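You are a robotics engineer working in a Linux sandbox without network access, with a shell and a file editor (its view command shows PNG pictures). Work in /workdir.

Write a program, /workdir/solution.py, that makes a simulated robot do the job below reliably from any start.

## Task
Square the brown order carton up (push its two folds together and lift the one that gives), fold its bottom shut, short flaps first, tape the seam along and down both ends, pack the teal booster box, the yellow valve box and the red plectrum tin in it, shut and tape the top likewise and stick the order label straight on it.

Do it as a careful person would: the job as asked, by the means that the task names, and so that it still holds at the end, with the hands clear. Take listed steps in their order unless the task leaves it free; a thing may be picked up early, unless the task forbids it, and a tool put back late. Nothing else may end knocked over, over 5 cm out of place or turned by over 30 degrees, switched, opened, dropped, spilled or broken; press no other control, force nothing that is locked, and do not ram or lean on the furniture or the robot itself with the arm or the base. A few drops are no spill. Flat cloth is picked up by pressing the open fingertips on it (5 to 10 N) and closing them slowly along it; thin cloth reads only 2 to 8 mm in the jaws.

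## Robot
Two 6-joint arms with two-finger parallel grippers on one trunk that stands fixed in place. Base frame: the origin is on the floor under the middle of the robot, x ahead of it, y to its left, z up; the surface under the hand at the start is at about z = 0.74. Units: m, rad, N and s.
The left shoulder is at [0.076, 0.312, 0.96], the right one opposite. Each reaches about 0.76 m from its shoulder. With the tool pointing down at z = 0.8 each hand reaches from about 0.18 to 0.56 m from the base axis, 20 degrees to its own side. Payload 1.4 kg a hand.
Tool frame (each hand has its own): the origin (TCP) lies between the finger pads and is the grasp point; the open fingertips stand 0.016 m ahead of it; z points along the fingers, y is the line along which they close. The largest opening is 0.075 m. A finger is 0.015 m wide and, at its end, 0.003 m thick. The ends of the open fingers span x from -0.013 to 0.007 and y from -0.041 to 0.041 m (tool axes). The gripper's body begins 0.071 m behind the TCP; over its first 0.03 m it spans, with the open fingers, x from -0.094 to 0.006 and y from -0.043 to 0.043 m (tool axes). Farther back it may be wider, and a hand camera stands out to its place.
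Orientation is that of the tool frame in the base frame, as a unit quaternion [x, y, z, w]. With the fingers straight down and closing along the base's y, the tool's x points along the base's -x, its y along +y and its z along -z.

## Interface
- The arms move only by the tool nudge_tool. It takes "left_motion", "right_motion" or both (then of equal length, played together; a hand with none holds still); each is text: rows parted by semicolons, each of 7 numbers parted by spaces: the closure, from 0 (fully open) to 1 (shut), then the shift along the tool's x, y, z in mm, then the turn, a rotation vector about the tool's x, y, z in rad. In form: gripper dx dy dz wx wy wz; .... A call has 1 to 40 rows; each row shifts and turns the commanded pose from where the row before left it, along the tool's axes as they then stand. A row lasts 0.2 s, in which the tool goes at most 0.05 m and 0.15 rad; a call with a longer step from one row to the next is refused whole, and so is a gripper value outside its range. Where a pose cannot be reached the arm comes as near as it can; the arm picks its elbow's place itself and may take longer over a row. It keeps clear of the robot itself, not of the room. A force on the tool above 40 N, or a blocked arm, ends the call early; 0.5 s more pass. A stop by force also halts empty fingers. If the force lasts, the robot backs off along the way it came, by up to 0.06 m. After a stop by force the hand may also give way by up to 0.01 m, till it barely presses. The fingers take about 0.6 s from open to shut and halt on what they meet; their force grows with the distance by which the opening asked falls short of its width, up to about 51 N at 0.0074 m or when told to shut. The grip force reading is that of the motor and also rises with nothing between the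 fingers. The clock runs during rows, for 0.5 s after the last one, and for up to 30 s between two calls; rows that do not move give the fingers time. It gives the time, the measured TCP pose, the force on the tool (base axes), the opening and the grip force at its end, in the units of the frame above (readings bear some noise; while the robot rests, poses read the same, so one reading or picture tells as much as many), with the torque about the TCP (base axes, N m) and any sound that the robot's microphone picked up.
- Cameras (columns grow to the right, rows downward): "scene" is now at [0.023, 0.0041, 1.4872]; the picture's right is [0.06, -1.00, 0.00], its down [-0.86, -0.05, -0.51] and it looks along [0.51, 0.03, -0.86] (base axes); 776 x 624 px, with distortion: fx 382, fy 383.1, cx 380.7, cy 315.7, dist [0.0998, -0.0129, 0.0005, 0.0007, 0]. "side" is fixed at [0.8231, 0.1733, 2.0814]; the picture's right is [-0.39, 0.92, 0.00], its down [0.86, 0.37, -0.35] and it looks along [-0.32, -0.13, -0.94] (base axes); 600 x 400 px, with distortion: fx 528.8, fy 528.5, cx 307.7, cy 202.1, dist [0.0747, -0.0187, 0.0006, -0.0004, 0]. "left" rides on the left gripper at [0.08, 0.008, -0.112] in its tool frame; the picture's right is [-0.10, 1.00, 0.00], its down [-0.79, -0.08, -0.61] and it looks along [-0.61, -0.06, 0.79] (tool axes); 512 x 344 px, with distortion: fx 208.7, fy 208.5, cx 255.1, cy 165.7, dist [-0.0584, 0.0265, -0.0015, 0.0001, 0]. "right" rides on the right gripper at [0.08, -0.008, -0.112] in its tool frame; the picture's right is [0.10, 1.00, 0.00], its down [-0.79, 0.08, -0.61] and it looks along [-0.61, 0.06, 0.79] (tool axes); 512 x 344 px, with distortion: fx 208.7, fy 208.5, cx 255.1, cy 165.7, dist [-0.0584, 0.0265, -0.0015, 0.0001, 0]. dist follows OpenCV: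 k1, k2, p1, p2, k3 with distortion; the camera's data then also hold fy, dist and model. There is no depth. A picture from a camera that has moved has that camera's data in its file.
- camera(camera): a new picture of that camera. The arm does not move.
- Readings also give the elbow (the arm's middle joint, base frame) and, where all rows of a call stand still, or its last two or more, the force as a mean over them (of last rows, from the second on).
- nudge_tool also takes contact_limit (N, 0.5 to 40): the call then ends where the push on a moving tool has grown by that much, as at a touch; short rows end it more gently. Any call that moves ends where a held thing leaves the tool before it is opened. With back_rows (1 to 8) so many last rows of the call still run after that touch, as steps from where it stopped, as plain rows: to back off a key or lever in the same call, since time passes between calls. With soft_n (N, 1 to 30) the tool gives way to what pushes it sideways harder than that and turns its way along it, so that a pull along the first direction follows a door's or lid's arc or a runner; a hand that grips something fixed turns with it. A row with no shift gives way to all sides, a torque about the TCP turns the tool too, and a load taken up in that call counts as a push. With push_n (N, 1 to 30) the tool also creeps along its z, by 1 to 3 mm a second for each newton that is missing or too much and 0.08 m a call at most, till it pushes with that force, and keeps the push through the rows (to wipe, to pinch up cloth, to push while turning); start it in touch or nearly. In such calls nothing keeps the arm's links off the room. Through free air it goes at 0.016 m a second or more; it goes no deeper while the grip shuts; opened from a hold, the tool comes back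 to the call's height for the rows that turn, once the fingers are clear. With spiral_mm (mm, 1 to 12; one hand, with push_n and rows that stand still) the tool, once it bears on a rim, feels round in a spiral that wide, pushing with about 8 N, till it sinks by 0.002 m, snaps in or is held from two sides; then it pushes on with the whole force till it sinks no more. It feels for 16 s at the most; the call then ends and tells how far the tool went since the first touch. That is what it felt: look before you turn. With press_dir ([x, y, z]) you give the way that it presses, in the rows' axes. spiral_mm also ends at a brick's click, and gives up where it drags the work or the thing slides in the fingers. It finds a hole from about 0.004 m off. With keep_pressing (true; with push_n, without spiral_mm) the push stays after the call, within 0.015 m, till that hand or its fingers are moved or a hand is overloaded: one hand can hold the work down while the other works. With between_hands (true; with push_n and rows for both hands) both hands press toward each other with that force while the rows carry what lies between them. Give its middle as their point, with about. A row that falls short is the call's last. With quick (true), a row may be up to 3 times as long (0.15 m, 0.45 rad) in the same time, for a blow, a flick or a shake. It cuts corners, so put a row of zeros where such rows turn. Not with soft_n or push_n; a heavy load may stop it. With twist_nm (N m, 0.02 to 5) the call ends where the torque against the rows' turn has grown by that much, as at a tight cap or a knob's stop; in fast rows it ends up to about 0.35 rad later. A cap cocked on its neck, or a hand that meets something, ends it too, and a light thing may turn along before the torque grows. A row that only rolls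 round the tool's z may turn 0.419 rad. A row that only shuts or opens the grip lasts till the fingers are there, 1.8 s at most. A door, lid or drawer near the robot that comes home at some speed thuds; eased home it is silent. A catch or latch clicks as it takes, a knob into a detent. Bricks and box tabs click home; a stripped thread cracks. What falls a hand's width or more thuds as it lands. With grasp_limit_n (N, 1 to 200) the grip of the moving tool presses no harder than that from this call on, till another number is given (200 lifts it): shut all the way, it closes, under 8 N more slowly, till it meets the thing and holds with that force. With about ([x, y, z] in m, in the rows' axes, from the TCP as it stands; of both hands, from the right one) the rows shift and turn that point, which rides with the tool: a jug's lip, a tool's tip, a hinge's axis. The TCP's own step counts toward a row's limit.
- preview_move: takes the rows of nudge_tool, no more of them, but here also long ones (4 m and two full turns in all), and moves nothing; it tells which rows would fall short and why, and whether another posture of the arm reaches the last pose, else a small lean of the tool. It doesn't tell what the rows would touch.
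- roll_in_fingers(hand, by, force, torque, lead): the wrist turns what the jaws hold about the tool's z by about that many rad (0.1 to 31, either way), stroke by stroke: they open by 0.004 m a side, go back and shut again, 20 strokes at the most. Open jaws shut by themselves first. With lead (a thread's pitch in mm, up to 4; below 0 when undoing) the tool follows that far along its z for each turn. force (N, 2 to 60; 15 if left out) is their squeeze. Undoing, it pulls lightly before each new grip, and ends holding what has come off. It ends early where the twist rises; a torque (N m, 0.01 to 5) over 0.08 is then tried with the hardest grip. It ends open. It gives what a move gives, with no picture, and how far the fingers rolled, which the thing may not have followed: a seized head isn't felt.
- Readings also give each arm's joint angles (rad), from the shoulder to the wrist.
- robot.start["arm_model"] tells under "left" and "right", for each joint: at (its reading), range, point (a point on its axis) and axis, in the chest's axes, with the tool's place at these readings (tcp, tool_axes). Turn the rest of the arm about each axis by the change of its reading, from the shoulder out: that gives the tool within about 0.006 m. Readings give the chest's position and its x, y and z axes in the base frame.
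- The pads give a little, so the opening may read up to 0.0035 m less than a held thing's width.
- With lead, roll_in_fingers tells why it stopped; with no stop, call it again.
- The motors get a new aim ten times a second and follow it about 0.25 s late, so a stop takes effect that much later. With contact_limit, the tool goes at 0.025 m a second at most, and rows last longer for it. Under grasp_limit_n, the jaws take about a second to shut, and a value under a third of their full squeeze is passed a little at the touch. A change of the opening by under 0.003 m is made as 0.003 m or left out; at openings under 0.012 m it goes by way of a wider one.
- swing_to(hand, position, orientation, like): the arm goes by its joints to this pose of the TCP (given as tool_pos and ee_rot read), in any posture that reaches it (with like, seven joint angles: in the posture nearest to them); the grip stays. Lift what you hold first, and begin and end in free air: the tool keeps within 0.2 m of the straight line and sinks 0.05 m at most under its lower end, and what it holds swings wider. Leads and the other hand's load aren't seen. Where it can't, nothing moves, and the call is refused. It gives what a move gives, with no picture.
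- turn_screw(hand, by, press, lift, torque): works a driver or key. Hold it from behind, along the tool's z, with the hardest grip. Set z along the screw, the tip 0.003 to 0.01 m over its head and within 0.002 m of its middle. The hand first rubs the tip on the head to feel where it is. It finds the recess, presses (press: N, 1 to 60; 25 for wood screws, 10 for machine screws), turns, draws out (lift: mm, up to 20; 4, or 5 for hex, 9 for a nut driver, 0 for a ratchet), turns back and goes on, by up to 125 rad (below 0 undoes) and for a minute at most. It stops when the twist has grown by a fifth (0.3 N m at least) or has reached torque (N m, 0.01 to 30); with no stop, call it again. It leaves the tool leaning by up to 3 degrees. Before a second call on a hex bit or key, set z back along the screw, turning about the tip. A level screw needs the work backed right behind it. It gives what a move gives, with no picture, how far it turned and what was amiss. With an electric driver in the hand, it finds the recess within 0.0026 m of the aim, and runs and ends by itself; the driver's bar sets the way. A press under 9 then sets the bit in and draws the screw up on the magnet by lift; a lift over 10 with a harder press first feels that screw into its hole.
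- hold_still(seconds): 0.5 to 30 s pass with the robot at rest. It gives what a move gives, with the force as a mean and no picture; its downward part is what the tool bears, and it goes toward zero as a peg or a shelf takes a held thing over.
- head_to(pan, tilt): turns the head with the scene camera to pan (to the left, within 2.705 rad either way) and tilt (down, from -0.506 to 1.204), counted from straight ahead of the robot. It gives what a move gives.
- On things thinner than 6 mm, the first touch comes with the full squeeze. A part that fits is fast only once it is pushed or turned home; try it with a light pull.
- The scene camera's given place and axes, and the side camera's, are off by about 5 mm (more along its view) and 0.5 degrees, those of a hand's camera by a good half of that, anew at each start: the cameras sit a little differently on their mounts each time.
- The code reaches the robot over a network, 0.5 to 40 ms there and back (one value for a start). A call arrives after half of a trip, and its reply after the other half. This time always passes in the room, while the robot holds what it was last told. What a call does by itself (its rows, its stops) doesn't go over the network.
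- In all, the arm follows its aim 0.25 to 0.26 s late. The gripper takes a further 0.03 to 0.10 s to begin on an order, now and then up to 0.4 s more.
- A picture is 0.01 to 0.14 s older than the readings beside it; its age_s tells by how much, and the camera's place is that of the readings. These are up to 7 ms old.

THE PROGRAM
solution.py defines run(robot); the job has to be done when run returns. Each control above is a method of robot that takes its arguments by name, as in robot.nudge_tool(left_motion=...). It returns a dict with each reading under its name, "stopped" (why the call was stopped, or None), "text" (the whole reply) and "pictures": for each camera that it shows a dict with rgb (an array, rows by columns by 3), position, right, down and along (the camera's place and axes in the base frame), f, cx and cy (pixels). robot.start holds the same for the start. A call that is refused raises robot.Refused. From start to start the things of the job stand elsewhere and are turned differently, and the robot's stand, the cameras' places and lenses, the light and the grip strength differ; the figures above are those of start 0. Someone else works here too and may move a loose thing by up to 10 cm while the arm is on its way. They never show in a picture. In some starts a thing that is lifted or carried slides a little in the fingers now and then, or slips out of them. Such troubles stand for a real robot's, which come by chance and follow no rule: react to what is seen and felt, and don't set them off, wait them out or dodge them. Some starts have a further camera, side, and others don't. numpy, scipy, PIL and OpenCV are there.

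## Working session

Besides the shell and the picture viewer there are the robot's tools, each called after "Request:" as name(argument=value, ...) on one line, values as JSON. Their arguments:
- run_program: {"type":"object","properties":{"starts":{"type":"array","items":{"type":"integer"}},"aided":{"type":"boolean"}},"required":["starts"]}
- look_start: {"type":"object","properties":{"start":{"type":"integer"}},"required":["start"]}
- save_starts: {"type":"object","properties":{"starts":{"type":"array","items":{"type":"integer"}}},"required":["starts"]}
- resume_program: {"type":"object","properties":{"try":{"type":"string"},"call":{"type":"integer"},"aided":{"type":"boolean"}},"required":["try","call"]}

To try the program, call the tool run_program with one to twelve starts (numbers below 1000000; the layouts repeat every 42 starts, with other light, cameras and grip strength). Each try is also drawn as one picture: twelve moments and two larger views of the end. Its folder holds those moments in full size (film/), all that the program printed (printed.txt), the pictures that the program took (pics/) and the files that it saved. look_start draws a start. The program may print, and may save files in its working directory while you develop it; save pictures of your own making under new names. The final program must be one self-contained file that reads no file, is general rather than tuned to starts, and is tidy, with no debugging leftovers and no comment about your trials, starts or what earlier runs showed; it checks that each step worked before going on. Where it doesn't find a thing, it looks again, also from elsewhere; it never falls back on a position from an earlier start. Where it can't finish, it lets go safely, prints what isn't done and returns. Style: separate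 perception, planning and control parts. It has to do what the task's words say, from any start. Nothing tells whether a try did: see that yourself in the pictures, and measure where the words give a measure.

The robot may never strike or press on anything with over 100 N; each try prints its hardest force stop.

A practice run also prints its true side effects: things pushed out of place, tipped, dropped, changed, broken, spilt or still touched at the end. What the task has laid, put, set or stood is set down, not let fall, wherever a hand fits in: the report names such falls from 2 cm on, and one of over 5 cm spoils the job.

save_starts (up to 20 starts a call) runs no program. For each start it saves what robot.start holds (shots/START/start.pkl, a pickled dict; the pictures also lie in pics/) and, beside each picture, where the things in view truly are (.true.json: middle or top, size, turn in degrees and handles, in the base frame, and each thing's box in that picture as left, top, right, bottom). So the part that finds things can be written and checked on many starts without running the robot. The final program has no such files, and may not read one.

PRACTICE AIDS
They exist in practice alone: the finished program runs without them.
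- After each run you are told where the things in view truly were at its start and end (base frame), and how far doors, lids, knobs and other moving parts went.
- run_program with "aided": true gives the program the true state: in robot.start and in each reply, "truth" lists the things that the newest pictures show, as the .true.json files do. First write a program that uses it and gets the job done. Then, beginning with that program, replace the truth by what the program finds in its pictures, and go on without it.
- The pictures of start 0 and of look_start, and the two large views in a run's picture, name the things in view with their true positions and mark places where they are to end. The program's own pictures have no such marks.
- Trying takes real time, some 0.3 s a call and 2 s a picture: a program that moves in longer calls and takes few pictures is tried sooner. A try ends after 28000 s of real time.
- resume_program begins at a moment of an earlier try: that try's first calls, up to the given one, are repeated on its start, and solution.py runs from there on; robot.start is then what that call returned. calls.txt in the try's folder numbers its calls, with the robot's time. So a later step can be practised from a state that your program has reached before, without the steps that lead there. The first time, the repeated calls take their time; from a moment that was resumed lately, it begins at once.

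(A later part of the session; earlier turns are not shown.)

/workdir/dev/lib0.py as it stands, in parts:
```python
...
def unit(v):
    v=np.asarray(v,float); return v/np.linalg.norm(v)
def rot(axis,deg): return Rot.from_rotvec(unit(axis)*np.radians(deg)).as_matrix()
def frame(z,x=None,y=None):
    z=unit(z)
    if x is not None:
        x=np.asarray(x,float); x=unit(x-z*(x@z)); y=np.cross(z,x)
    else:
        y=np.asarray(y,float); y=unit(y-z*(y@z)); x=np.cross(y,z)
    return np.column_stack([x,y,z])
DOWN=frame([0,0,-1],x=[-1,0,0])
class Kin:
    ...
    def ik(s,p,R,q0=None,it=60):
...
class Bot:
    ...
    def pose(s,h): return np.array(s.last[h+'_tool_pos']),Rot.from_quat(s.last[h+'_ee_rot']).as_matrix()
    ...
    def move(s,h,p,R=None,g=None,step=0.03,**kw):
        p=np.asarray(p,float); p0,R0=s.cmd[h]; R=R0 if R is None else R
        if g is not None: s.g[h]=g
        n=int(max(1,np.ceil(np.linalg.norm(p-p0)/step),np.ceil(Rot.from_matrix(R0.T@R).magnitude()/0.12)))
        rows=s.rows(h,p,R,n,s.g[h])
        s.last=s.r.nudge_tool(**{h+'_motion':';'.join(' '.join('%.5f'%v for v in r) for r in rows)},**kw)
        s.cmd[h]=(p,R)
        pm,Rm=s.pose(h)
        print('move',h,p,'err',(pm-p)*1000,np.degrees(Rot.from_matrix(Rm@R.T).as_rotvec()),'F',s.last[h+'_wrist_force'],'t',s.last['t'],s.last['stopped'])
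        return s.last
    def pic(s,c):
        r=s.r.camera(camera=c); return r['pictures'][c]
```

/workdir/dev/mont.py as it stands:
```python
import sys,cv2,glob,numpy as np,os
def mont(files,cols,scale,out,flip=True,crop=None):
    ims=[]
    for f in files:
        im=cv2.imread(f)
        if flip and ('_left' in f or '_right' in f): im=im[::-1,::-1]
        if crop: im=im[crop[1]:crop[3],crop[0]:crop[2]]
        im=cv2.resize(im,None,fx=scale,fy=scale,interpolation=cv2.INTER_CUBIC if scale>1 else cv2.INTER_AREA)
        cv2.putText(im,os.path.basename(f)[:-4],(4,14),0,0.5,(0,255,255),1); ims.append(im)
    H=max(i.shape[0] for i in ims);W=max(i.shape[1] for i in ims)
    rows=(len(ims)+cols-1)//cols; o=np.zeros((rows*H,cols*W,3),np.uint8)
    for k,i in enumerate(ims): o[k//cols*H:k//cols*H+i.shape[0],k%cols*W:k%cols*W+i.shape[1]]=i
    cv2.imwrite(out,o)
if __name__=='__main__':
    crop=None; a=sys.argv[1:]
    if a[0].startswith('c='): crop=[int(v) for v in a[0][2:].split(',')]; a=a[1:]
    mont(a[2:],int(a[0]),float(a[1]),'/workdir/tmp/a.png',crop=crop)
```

View /workdir/tmp/a.png

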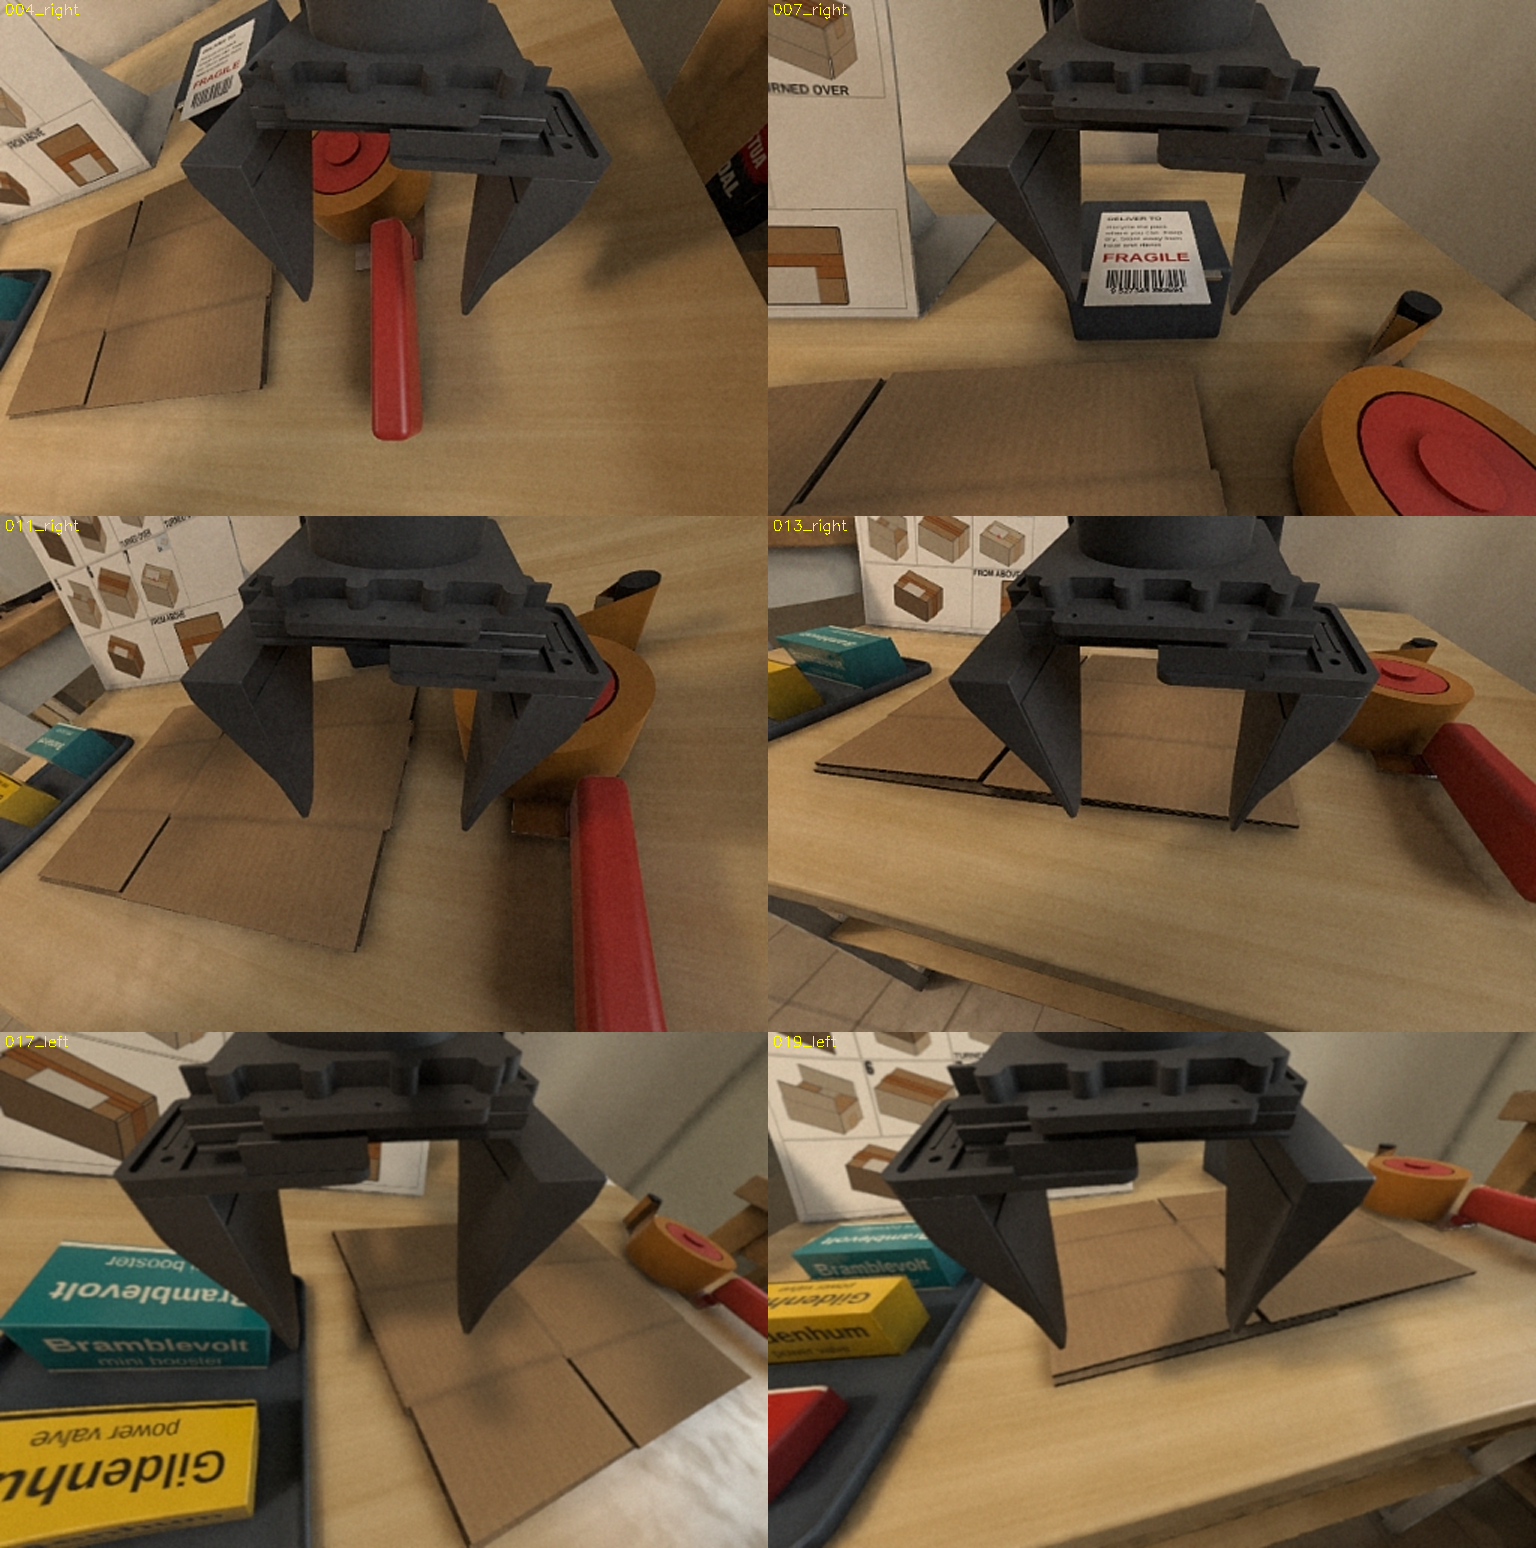

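```bash
cd /workdir/dev; cat > e1.py <<'E'
def run(robot):
    b=Bot(robot)
    K={h:Kin(robot.start['arm_model'][h]) for h in ('left','right')}
    b.move('right',[0.37,-0.317,0.9],DOWN,g=0.2)
    b.move('right',[0.37,-0.317,0.768],DOWN)
    b.move('right',[0.37,-0.317,0.768],DOWN,g=1)
    print(b.last['right_width'],b.last['right_grasp_force'])
    b.pic('right')
    b.move('right',[0.37,-0.317,0.87],DOWN,step=0.01)
    print(b.last['text'])
    b.pic('right');b.pic('scene')
    b.move('left',[0.26,0.30,0.95],DOWN)
    Rz=lambda d: rot([0,0,1],d)
    b.move('right',[0.35,-0.12,0.90],Rz(80)@DOWN,step=0.02)
    b.pic('scene')
    def look(h,target,dirn,dist,up):
        sg=1 if h=='right' else -1
        C=frame([-0.61,0.06*sg,0.79],x=[0.1*sg,1,0]); c=np.array([0.08,-0.008*sg,-0.112])
        C=C@rot([1,0,0],24)
        W=frame(dirn,y=np.array(up,float))
        R=W@C.T; p=np.array(target)-unit(dirn)*dist-R@c
        q,e=K[h].ik(p,R); print('ik',q,e)
        if e>0.002: return
        b.move(h,p,R); b.pic(h)
    tg=[0.39,0.06,0.89]
    look('left',tg,[0.2,-0.3,-1],0.2,[1,-1,0])
    look('left',tg,[0.3,-0.8,-0.6],0.2,[0,0,1])
    b.move('left',[0.26,0.30,0.95],DOWN)
    b.move('right',[0.33,-0.12,1.05],Rz(80)@DOWN,step=0.02)
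    for R in (Rz(80)@rot([1,0,0],-50)@DOWN,Rz(80)@rot([1,0,0],-90)@DOWN,Rz(80)@rot([1,0,0],50)@DOWN):
        p=np.array([0.28,-0.12,1.18]); q,e=K['right'].ik(p,R); print('ik',q,e)
        if e<0.002: b.move('right',p,R,step=0.02); b.pic('scene'); b.pic('right')
E
cat lib0.py e1.py > ../solution.py
```

```text
(no output)
```

Request:
run_program(starts=[2])

```text
start 2: the program ran to its end; ended at 23 s after 17 calls; force stops 0; side effects: mo gun is still touched; picture: runs/006_start2/film.png
truly, at the start (base frame, m): brown order carton middle [0.429, 0.063, 0.742], turned -86.0 degrees; teal booster box middle [0.451, 0.294, 0.765], turned 81.0 degrees; brown order carton inside top [0.384, 0.06, 0.818], turned -86.0 degrees; yellow valve box middle [0.369, 0.307, 0.764], turned 81.0 degrees; red plectrum tin middle [0.288, 0.32, 0.755], turned 81.0 degrees; order label middle [0.622, -0.152, 0.815], turned -88.0 degrees; order tray middle [0.37, 0.307, 0.746], turned 81.0 degrees; brown order carton back bottom flap middle [0.35, -0.092, 0.751], turned to 0.0 degrees (shut 90.0, open 0.0); brown order carton front bottom flap middle [0.34, 0.057, 0.742], turned to 0.0 degrees (shut 90.0, open 0.0); brown order carton back wall middle [0.439, -0.086, 0.751], turned to 178.0 degrees (shut 90.0, open 0.0); brown order carton left bottom flap middle [0.342, 0.093, 0.748], turned to 0.0 degrees (shut 90.0, open 0.0); brown order carton left wall middle [0.427, 0.098, 0.748], turned to 2.0 degrees (shut 90.0, open 0.0); brown order carton left top flap middle [0.511, 0.104, 0.748], turned to 0.0 degrees (shut 90.0, open 0.0); brown order carton back top flap middle [0.528, -0.08, 0.751], turned to 0.0 degrees (shut 90.0, open 0.0); brown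 order carton front top flap middle [0.518, 0.069, 0.742], turned to 0.0 degrees (shut 90.0, open 0.0); red tape gun middle [0.446, -0.3, 0.769], turned 0.0 degrees
truly, at the end (base frame, m): brown order carton middle [0.429, 0.063, 0.742], turned -86.0 degrees; teal booster box middle [0.451, 0.294, 0.765], turned 81.0 degrees; brown order carton inside top [0.384, 0.06, 0.818], turned -86.0 degrees; yellow valve box middle [0.369, 0.307, 0.764], turned 81.0 degrees; red plectrum tin middle [0.288, 0.32, 0.755], turned 81.0 degrees; order label middle [0.622, -0.152, 0.815], turned -88.0 degrees; red tape gun middle [0.304, -0.053, 1.073], turned 85.0 degrees; order tray middle [0.37, 0.307, 0.746], turned 81.0 degrees; brown order carton left bottom flap middle [0.342, 0.093, 0.748], turned to 0.0 degrees (shut 90.0, open 0.0); brown order carton front bottom flap middle [0.34, 0.057, 0.742], turned to 0.0 degrees (shut 90.0, open 0.0); brown order carton left wall middle [0.427, 0.098, 0.748], turned to 2.0 degrees (shut 90.0, open 0.0); brown order carton back bottom flap middle [0.35, -0.092, 0.751], turned to 0.0 degrees (shut 90.0, open 0.0); brown order carton left top flap middle [0.511, 0.104, 0.748], turned to 0.0 degrees (shut 90.0, open 0.0); brown order carton back wall middle [0.439, -0.086, 0.751], turned to 178.0 degrees (shut 90.0, open 0.0); brown order carton front top flap middle [0.518, 0.069, 0.742], turned to 0.0 degrees (shut 90.0, open 0.0); brown order carton back top flap middle [0.528, -0.08, 0.751], turned to 0.0 degrees (shut 90.0, open 0.0)
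truly, parts that move: brown order carton back bottom flap turns from 90 (shut) to 0 (open) degrees: 0 at the start, 0 to 0 on the way, 0 at the end; brown order carton front bottom flap turns from 90 (shut) to 0 (open) degrees: 0 at the start, 0 to 0 on the way, 0 at the end; brown order carton back wall turns from 90 (shut) to 0 (open) degrees: 178 at the start, 178 to 178 on the way, 178 at the end; brown order carton left bottom flap turns from 90 (shut) to 0 (open) degrees: 0 at the start, 0 to 0 on the way, 0 at the end; brown order carton left wall turns from 90 (shut) to 0 (open) degrees: 2 at the start, 2 to 2 on the way, 2 at the end; brown order carton left top flap turns from 90 (shut) to 0 (open) degrees: 0 at the start, 0 to 0 on the way, 0 at the end; brown order carton back top flap turns from 90 (shut) to 0 (open) degrees: 0 at the start, 0 to 0 on the way, 0 at the end; brown order carton front top flap turns from 90 (shut) to 0 (open) degrees: 0 at the start, 0 to 0 on the way, 0 at the end
move right [ 0.37  -0.317  0.9  ] err [-5.7  1.   1.7] [-0.4583  0.3438 -1.1459] F [-6.3, 0.3, -0.8] t 2.6 None
move right [ 0.37  -0.317  0.768] err [-0.4 -0.2  7.5] [-0.3438  0.4584 -0.4584] F [0.4, 0.6, 2.5] t 4.1 None
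move right [ 0.37  -0.317  0.768] err [ 3.4 -0.7  6.7] [-0.3438 -0.4584 -0.1146] F [-2.2, -0.4, 2.6] t 5.3 None
0.0218 50.9
move right [ 0.37  -0.317  0.87 ] err [-14.3   0.9 -16.3] [-0.2293  3.7839  0.    ] F [0.5, 0.6, -7.1] t 8.0 None
t: 8.0
left_tool_pos: [0.3597, 0.2648, 0.9551]
left_ee_rot: [0.002, 1.0, -0.006, 0.001]
left_wrist_force: [0.8, 1.2, 0.5]
left_moment: [-0.02, -0.01, -0.02]
left_width: 0.075
left_grasp_force: 0.1
left_joint angles: [0.096, 0.281, 0.0, 1.602, 1.255, 1.559, 0.094]
left_elbow: [0.153, 0.2909, 1.2141]
right_tool_pos: [0.3557, -0.3161, 0.8537]
right_ee_rot: [0.0, 0.999, -0.002, -0.033]
right_wrist_force: [0.5, 0.6, -7.1]
right_moment: [-0.08, 0.31, 0.0]
right_width: 0.0218
right_grasp_force: 51.2
right_joint angles: [-0.044, 0.424, 0.0, 1.838, 0.946, 1.578, -0.044]
right_elbow: [0.1888, -0.306, 1.201]
right joints allow a turn about the tool's z of: [2.094, -2.094]
chest position: [-0.0001, -0.0, 0.9599]
chest axes: [[1.0, 0.0, -0.0001], [0.0, 1.0, 0.0], [0.0001, 0.0, 1.0]]
head pan, tilt: [0.188, 1.035]
move left [0.26 0.3  0.95] err [-0.3 -3.4  1.2] [-0.4584  0.3438  0.4584] F [4.5, -0.9, 1.9] t 9.4 None
move right [ 0.35 -0.12  0.9 ] err [-4.8 -5.3 -4.4] [-0.9405  0.4077 -1.4453] F [-5.7, -4.2, -4.5] t 12.3 None
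ik [ 0.5986  0.8528  0.6181  1.5359  1.4828 -0.0807] 0.016081215558852478
ik [ 0.439   0.071   1.8718  0.6409  1.0932 -0.5351] 1.8891969608181968e-06
move left [0.3795 0.0875 0.9734] err [-5.8297  8.4698 -0.9266] [1.4111 1.6305 1.8384] F [-5.7, 3.0, -2.8] t 15.1 None
move left [0.26 0.3  0.95] err [ 6.3 -4.4 -0.6] [-0.9167 -1.0312 -1.2604] F [4.2, -1.0, 1.0] t 17.9 None
move right [ 0.33 -0.12  1.05] err [  5.5  -4.2 -50.4] [-2.4148  2.1644  0.2571] F [0.1, -0.7, -7.2] t 19.8 None
ik [ 1.176   0.0546  1.1882  1.5359  2.4153 -0.3357] 0.028846015332916742
ik [ 1.3226 -0.325   2.256  -0.3607  3.068  -1.5713] 8.494786872194134e-06
move right [ 0.28 -0.12  1.18] err [  7.3   6.5 -61.2] [-7.316   6.5728  3.2591] F [-0.8, 3.3, -1.8] t 23.2 None
ik [ 0.5024  0.3604  0.4349  1.4307  1.0243 -1.0358] 0.3919476923078325
```

```bash
cd /workdir; ls runs/006_start2/pics/*.png; python3 - <<'E'
import cv2,glob,numpy as np
fs=[f for f in sorted(glob.glob('runs/006_start2/pics/*.png')) if '/000_' not in f]
ims=[]
for f in fs:
    im=cv2.imread(f)
    if 'scene' in f: im=cv2.resize(im[150:430,300:716],(768,516),interpolation=cv2.INTER_CUBIC)
    else: im=cv2.resize(im[::-1,::-1],(768,516),interpolation=cv2.INTER_CUBIC)
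    cv2.putText(im,f[-14:],(4,14),0,0.5,(0,255,255),1); ims.append(im)
ims=ims[1:]
cv2.imwrite('tmp/a.png',np.vstack([np.hstack(ims[i:i+2]) for i in range(0,len(ims)-1,2)]))
E
```

```text
runs/006_start2/pics/000_left.png
runs/006_start2/pics/000_right.png
runs/006_start2/pics/000_scene.png
runs/006_start2/pics/000_side.png
runs/006_start2/pics/005_right.png
runs/006_start2/pics/007_right.png
runs/006_start2/pics/008_scene.png
runs/006_start2/pics/011_scene.png
runs/006_start2/pics/013_left.png
runs/006_start2/pics/019_scene.png
runs/006_start2/pics/020_right.png
```

View /workdir/tmp/a.png

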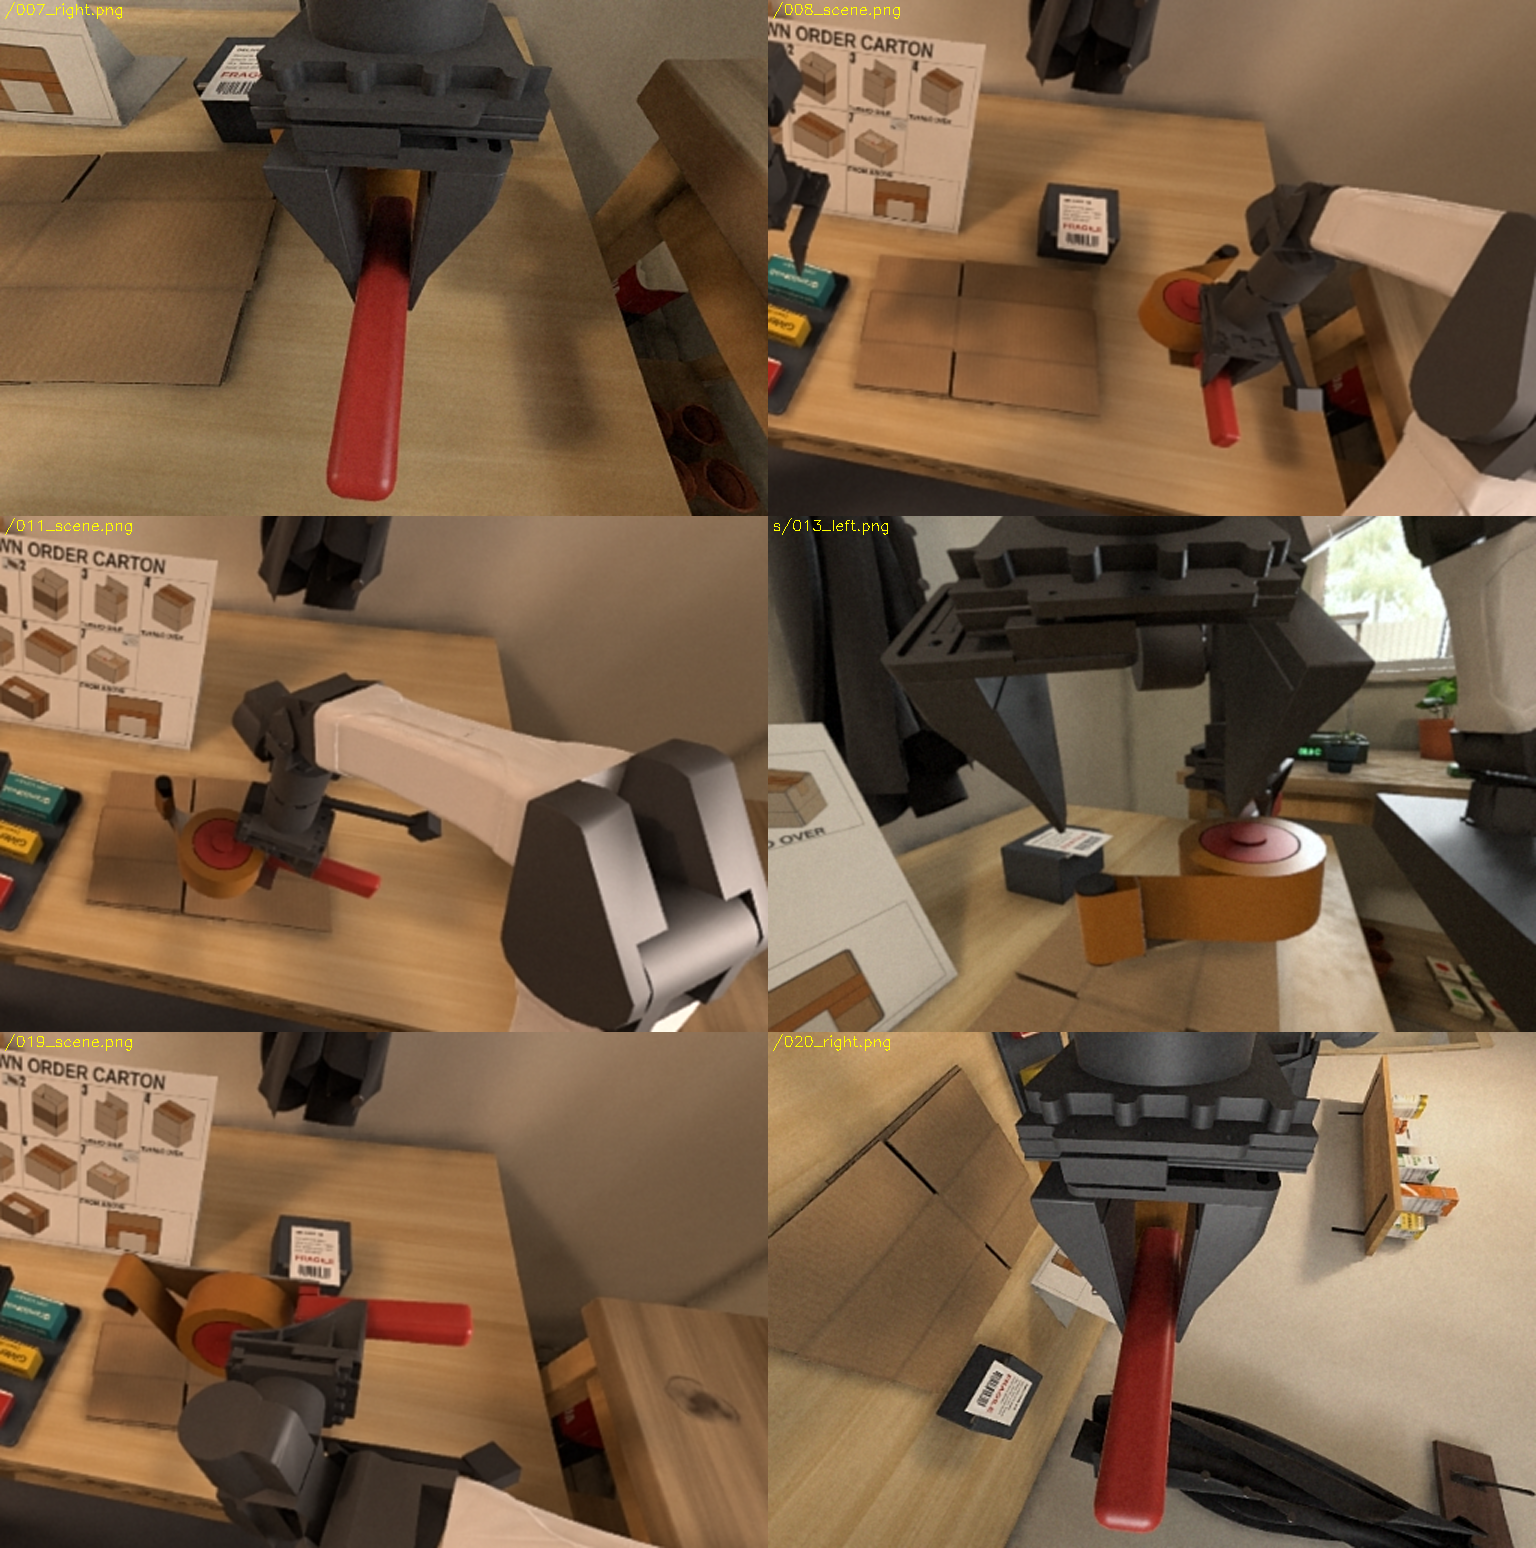

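```bash
cd /workdir/dev; cat > e1.py <<'E'
def run(robot):
    b=Bot(robot)
    K={h:Kin(robot.start['arm_model'][h]) for h in ('left','right')}
    b.move('right',[0.37,-0.317,0.9],DOWN,g=0.2)
    b.move('right',[0.37,-0.317,0.765],DOWN)
    b.move('right',[0.37,-0.317,0.765],DOWN,g=1)
    b.move('right',[0.37,-0.317,0.87],DOWN,step=0.01)
    b.move('left',[0.26,0.30,0.95],DOWN)
    Rz=lambda d: rot([0,0,1],d)
    b.move('right',[0.30,-0.10,0.83],Rz(90)@DOWN,step=0.02)
    def look(h,target,dirn,dist,up,off=24):
        sg=1 if h=='right' else -1
        C=frame([-0.61,0.06*sg,0.79],x=[0.1*sg,1,0]); c=np.array([0.08,-0.008*sg,-0.112])
        C=C@rot([1,0,0],off)
        W=frame(dirn,y=np.array(up,float))
        R=W@C.T; p=np.array(target)-unit(dirn)*dist-R@c
        q,e=K[h].ik(p,R); print('ik',q,e)
        if e>0.002: return
        b.move(h,p,R); b.pic(h)
    tg=[0.32,0.11,0.83]
    look('left',tg,[0.0,-0.05,-1],0.17,[1,0,0])
    look('left',tg,[0.0,-0.05,-1],0.11,[1,0,0],35)
    look('left',tg,[0.5,-0.6,-0.6],0.11,[0,0,1],35)
    look('left',tg,[0.0,-0.8,-0.6],0.11,[0,0,1],35)
    look('left',tg,[0.7,-0.1,-0.6],0.11,[0,0,1],35)
    b.move('left',[0.26,0.30,0.95],DOWN)
    b.move('right',[0.33,-0.32,0.90],DOWN,step=0.02)
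    look('left',[0.58,-0.15,0.81],[0.6,-0.8,-0.3],0.25,[0,0,1],10)
E
cat lib0.py e1.py > ../solution.py
```

```text
(no output)
```

Request:
run_program(starts=[2])

```text
start 2: the program ran to its end; ended at 31 s after 20 calls; force stops 0; side effects: mo gun is still touched; picture: runs/007_start2/film.png
truly, at the start (base frame, m): brown order carton middle [0.429, 0.063, 0.742], turned -86.0 degrees; teal booster box middle [0.451, 0.294, 0.765], turned 81.0 degrees; brown order carton inside top [0.384, 0.06, 0.818], turned -86.0 degrees; yellow valve box middle [0.369, 0.307, 0.764], turned 81.0 degrees; red plectrum tin middle [0.288, 0.32, 0.755], turned 81.0 degrees; order label middle [0.622, -0.152, 0.815], turned -88.0 degrees; order tray middle [0.37, 0.307, 0.746], turned 81.0 degrees; brown order carton back bottom flap middle [0.35, -0.092, 0.751], turned to 0.0 degrees (shut 90.0, open 0.0); brown order carton front bottom flap middle [0.34, 0.057, 0.742], turned to 0.0 degrees (shut 90.0, open 0.0); brown order carton back wall middle [0.439, -0.086, 0.751], turned to 178.0 degrees (shut 90.0, open 0.0); brown order carton left bottom flap middle [0.342, 0.093, 0.748], turned to 0.0 degrees (shut 90.0, open 0.0); brown order carton left wall middle [0.427, 0.098, 0.748], turned to 2.0 degrees (shut 90.0, open 0.0); brown order carton left top flap middle [0.511, 0.104, 0.748], turned to 0.0 degrees (shut 90.0, open 0.0); brown order carton back top flap middle [0.528, -0.08, 0.751], turned to 0.0 degrees (shut 90.0, open 0.0); brown order carton front top flap middle [0.518, 0.069, 0.742], turned to 0.0 degrees (shut 90.0, open 0.0); red tape gun middle [0.446, -0.3, 0.769], turned 0.0 degrees
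truly, at the end (base frame, m): brown order carton middle [0.429, 0.063, 0.742], turned -86.0 degrees; teal booster box middle [0.451, 0.294, 0.765], turned 81.0 degrees; brown order carton inside top [0.384, 0.06, 0.818], turned -86.0 degrees; yellow valve box middle [0.369, 0.307, 0.764], turned 81.0 degrees; red plectrum tin middle [0.288, 0.32, 0.755], turned 81.0 degrees; order label middle [0.622, -0.152, 0.815], turned -88.0 degrees; brown order carton front top flap middle [0.518, 0.069, 0.742], turned to 0.0 degrees (shut 90.0, open 0.0); brown order carton left top flap middle [0.511, 0.104, 0.748], turned to 0.0 degrees (shut 90.0, open 0.0); red tape gun middle [0.389, -0.306, 0.877], turned 0.0 degrees; brown order carton back top flap middle [0.528, -0.08, 0.751], turned to 0.0 degrees (shut 90.0, open 0.0); brown order carton left wall middle [0.427, 0.098, 0.748], turned to 2.0 degrees (shut 90.0, open 0.0); brown order carton back wall middle [0.439, -0.086, 0.751], turned to 178.0 degrees (shut 90.0, open 0.0); brown order carton right wall middle [0.441, -0.122, 0.744], turned to 2.0 degrees (shut 90.0, open 0.0); brown order carton front bottom flap middle [0.34, 0.057, 0.742], turned to 0.0 degrees (shut 90.0, open 0.0); brown order carton left bottom flap middle [0.342, 0.093, 0.748], turned to 0.0 degrees (shut 90.0, open 0.0); label feeder middle [0.648, -0.152, 0.777], turned -88.0 degrees
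truly, parts that move: brown order carton back bottom flap turns from 90 (shut) to 0 (open) degrees: 0 at the start, 0 to 0 on the way, 0 at the end; brown order carton front bottom flap turns from 90 (shut) to 0 (open) degrees: 0 at the start, 0 to 0 on the way, 0 at the end; brown order carton back wall turns from 90 (shut) to 0 (open) degrees: 178 at the start, 178 to 178 on the way, 178 at the end; brown order carton left bottom flap turns from 90 (shut) to 0 (open) degrees: 0 at the start, 0 to 0 on the way, 0 at the end; brown order carton left wall turns from 90 (shut) to 0 (open) degrees: 2 at the start, 2 to 2 on the way, 2 at the end; brown order carton left top flap turns from 90 (shut) to 0 (open) degrees: 0 at the start, 0 to 0 on the way, 0 at the end; brown order carton back top flap turns from 90 (shut) to 0 (open) degrees: 0 at the start, 0 to 0 on the way, 0 at the end; brown order carton front top flap turns from 90 (shut) to 0 (open) degrees: 0 at the start, 0 to 0 on the way, 0 at the end
move right [ 0.37  -0.317  0.9  ] err [-5.7  1.   1.7] [-0.4583  0.3438 -1.1459] F [-6.3, 0.3, -0.8] t 2.6 None
move right [ 0.37  -0.317  0.765] err [-0.4 -0.3  7.5] [-0.3438  0.4584 -0.4584] F [0.4, 0.6, 2.5] t 4.1 None
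move right [ 0.37  -0.317  0.765] err [ 3.6 -0.6  6.7] [-0.3438 -0.4584 -0.1146] F [-2.3, -0.4, 2.7] t 5.3 None
move right [ 0.37  -0.317  0.87 ] err [-13.9   0.9 -17.3] [-0.2293  3.6693 -0.1147] F [-0.1, 0.0, -8.2] t 8.0 None
move left [0.26 0.3  0.95] err [-0.4 -3.2  1.3] [-0.4584  0.3438  0.3438] F [3.8, -2.3, 1.9] t 9.3 None
move right [ 0.3  -0.1   0.83] err [ -9.5 -12.6  -3.2] [-1.946   1.1351 -1.7027] F [-3.8, -4.8, -3.2] t 12.7 None
ik [0.4205 0.7522 1.2897 1.3008 1.428  0.499 ] 1.6885103168476836e-06
move left [0.3713 0.112  0.872 ] err [2.0533 7.9371 2.4968] [-0.0918 -1.775  -0.6667] F [-8.2, 3.3, -1.4] t 14.8 None
ik [0.4308 0.7213 1.4828 0.9608 1.5043 0.5278] 1.8712582253370602e-06
move left [0.3948 0.1096 0.8242] err [-7.5175  5.3267  4.8888] [-0.3236  2.0759 -0.2586] F [3.0, -0.5, 0.3] t 15.8 None
ik [ 0.5735 -0.0106  2.449  -0.1404  1.341  -0.1004] 8.73090044769149e-08
move left [0.352  0.0714 0.8858] err [  9.8801  10.938  -17.4959] [ 5.1262 11.5092 10.8231] F [5.8, -2.3, -0.3] t 18.3 None
ik [ 0.4856  0.1045  2.2566  0.2687  0.8217 -0.7816] 2.135094352780146e-06
move left [0.3199 0.0605 0.8864] err [ 42.4371  21.3329 -17.8723] [ 9.4251  9.607  50.1217] F [5.7, -3.1, -0.7] t 19.1 None
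ik [ 0.681   0.0255  2.3765 -0.0025  1.9542  0.487 ] 2.8073987698354914e-06
move left [0.3723 0.1024 0.8833] err [-12.581   26.2072 -10.7933] [ 5.1124  9.5537 26.3443] F [-3.0, 5.3, -0.6] t 21.7 None
move left [0.26 0.3  0.95] err [-68.6 -49.7  23. ] [ 7.0712  8.3463 27.8211] F [-0.9, -1.6, -2.4] t 23.9 None
move right [ 0.33 -0.32  0.9 ] err [-12.4  -4.2 -14.5] [-0.688   3.5546  1.032 ] F [-1.4, -0.6, -7.0] t 27.4 None
ik [ 0.6243  0.8182  1.3113  0.2415  1.3556 -0.1168] 7.931653454566024e-06
move left [ 0.518  -0.0675  0.8607] err [ 36.2432 119.4043 -47.2648] [ 6.4828  9.9869 28.6119] F [-8.2, 5.4, 0.4] t 31.1 None
```

```bash
cd /workdir; python3 dev/mont.py 2 1.5 $(ls runs/007_start2/pics/*_{right,left}.png | grep -v 000_)
```

```text
(no output)
```

View /workdir/tmp/a.png

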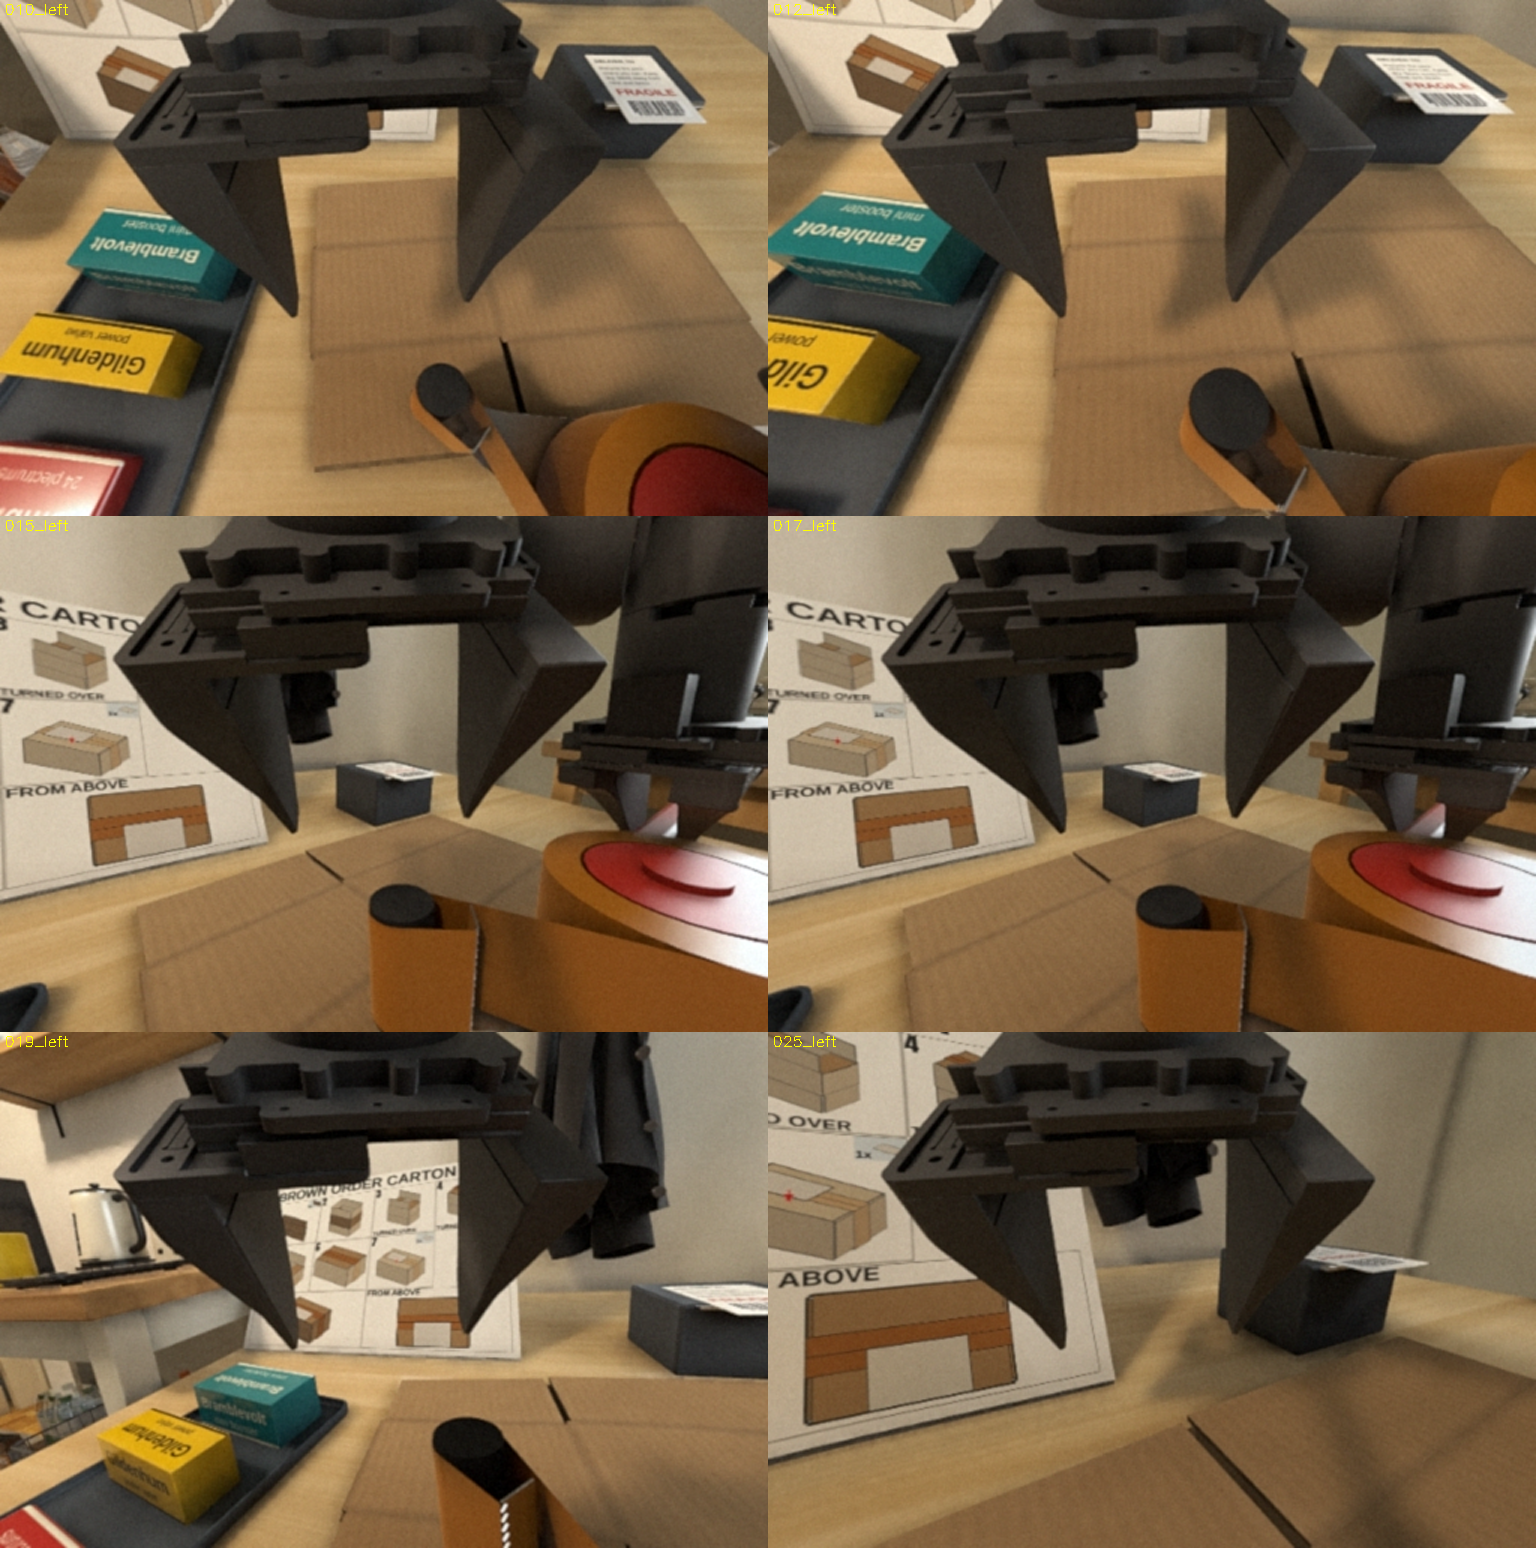

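```bash
cd /workdir/dev; cat >> lib0.py <<'E'
    def both(s,tl,tr,gl=None,gr=None,step=0.03,**kw):
        """tl,tr lists of (p,R) waypoints, one row each"""
        arg={}
        for h,tt,g in (('left',tl,gl),('right',tr,gr)):
            if tt is None: continue
            if g is not None: s.g[h]=g
            rows=[]
            for p,R in tt:
                rows+=s.rows(h,np.asarray(p,float),R,1,s.g[h]); s.cmd[h]=(np.asarray(p,float),R)
            arg[h+'_motion']=';'.join(' '.join('%.5f'%v for v in r) for r in rows)
        s.last=s.r.nudge_tool(**arg,**kw)
        if s.last['stopped']: print('STOP',s.last['stopped'])
        return s.last
    def settle(s,h,p,R,n=2):
        p=np.asarray(p,float)
        s.move(h,p,R)
        for i in range(n):
            pm,Rm=s.pose(h)
            if np.linalg.norm(pm-p)<0.002: break
            s.move(h,s.cmd[h][0]+(p-pm)*0.8,R)
def truth(rep):
    return {t['name'].replace('brown order carton','C'):t for t in rep['truth']}
def show(b,tag='',cam='scene'):
    r=b.r.camera(camera=cam); T=truth(r)
    c=T.get('C',{})
    print(tag,'t',r['t'],'C',c.get('centre'),c.get('yaw'),c.get('tilt'),{k[2:].replace(' flap','').replace('bottom','b').replace('top','t'):v['now'] for k,v in T.items() if k.startswith('C ') and 'now' in v},'FL',r['left_wrist_force'],'FR',r['right_wrist_force'])
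    return T
E
sed -i "s/        print('move',h,p,'err'/        if s.last['stopped'] or getattr(s,'verbose',0): print('move',h,p,'err'/" lib0.py
cat > e1.py <<'E'
def run(robot):
    b=Bot(robot)
    K={h:Kin(robot.start['arm_model'][h]) for h in ('left','right')}
    print(robot.preview_move(right_motion='0 0 0 0 0 0 0')['text'])
    print(robot.preview_move(right_motion='0 -600 0 0 0 0 0')['text'])
    T=truth(robot.start); c=np.array(T['C']['centre']); a=np.radians(T['C']['yaw'])
    u=np.array([np.cos(a),np.sin(a),0]); z=np.array([0,0,1.]); v=np.cross(z,u); c[2]=0.74
    P=lambda a,b_,c_: c+a*u+b_*v+c_*z
    def tool(lean): return frame(np.sin(np.radians(lean))*u-np.cos(np.radians(lean))*z,x=-v)
    tip=lambda p,R: p-0.016*R[:,2]
    RL=tool(30); RR=tool(-40)
    b.move('left',tip(P(-0.125,0,0.06),RL),RL,g=1)
    b.move('right',tip(P(0.285,0,0.06),RR),RR,g=1)
    for h,uu,R in (('left',-0.122,RL),('right',0.28,RR)):
        b.settle(h,tip(P(uu,0,0.02),R),R)
        r=b.move(h,b.cmd[h][0]-0.04*z,R,step=0.004,contact_limit=5)
        print(h,r['stopped'],b.pose(h)[0]+0.016*b.pose(h)[1][:,2]-c, r[h+'_wrist_force'])
        b.cmd[h]=b.pose(h)
        b.pic(h)
    print(r['text'][:300])
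    show(b,'start')
    b.move('left',b.cmd['left'][0]-0.004*z+0.01*u)
    p0=b.cmd['right'][0]
    for du,dz in ((-0.015,0),(-0.03,0),(-0.04,0.005)):
        b.move('right',p0+du*u+dz*z,step=0.005); show(b,str(du))
    for th in (20,35,50,70,90):
        t=np.radians(th)
        b.move('right',tip(P(0.113+0.125*np.cos(t),0,0.125*np.sin(t)),RR),RR,step=0.01); show(b,str(th))
    b.move('right',tip(P(0.22,0,0.125),RR),RR,step=0.01); show(b,'rel')
    robot.hold_still(seconds=5); show(b,'rel5')
E
cat lib0.py e1.py > ../solution.py
```

```text
(no output)
```

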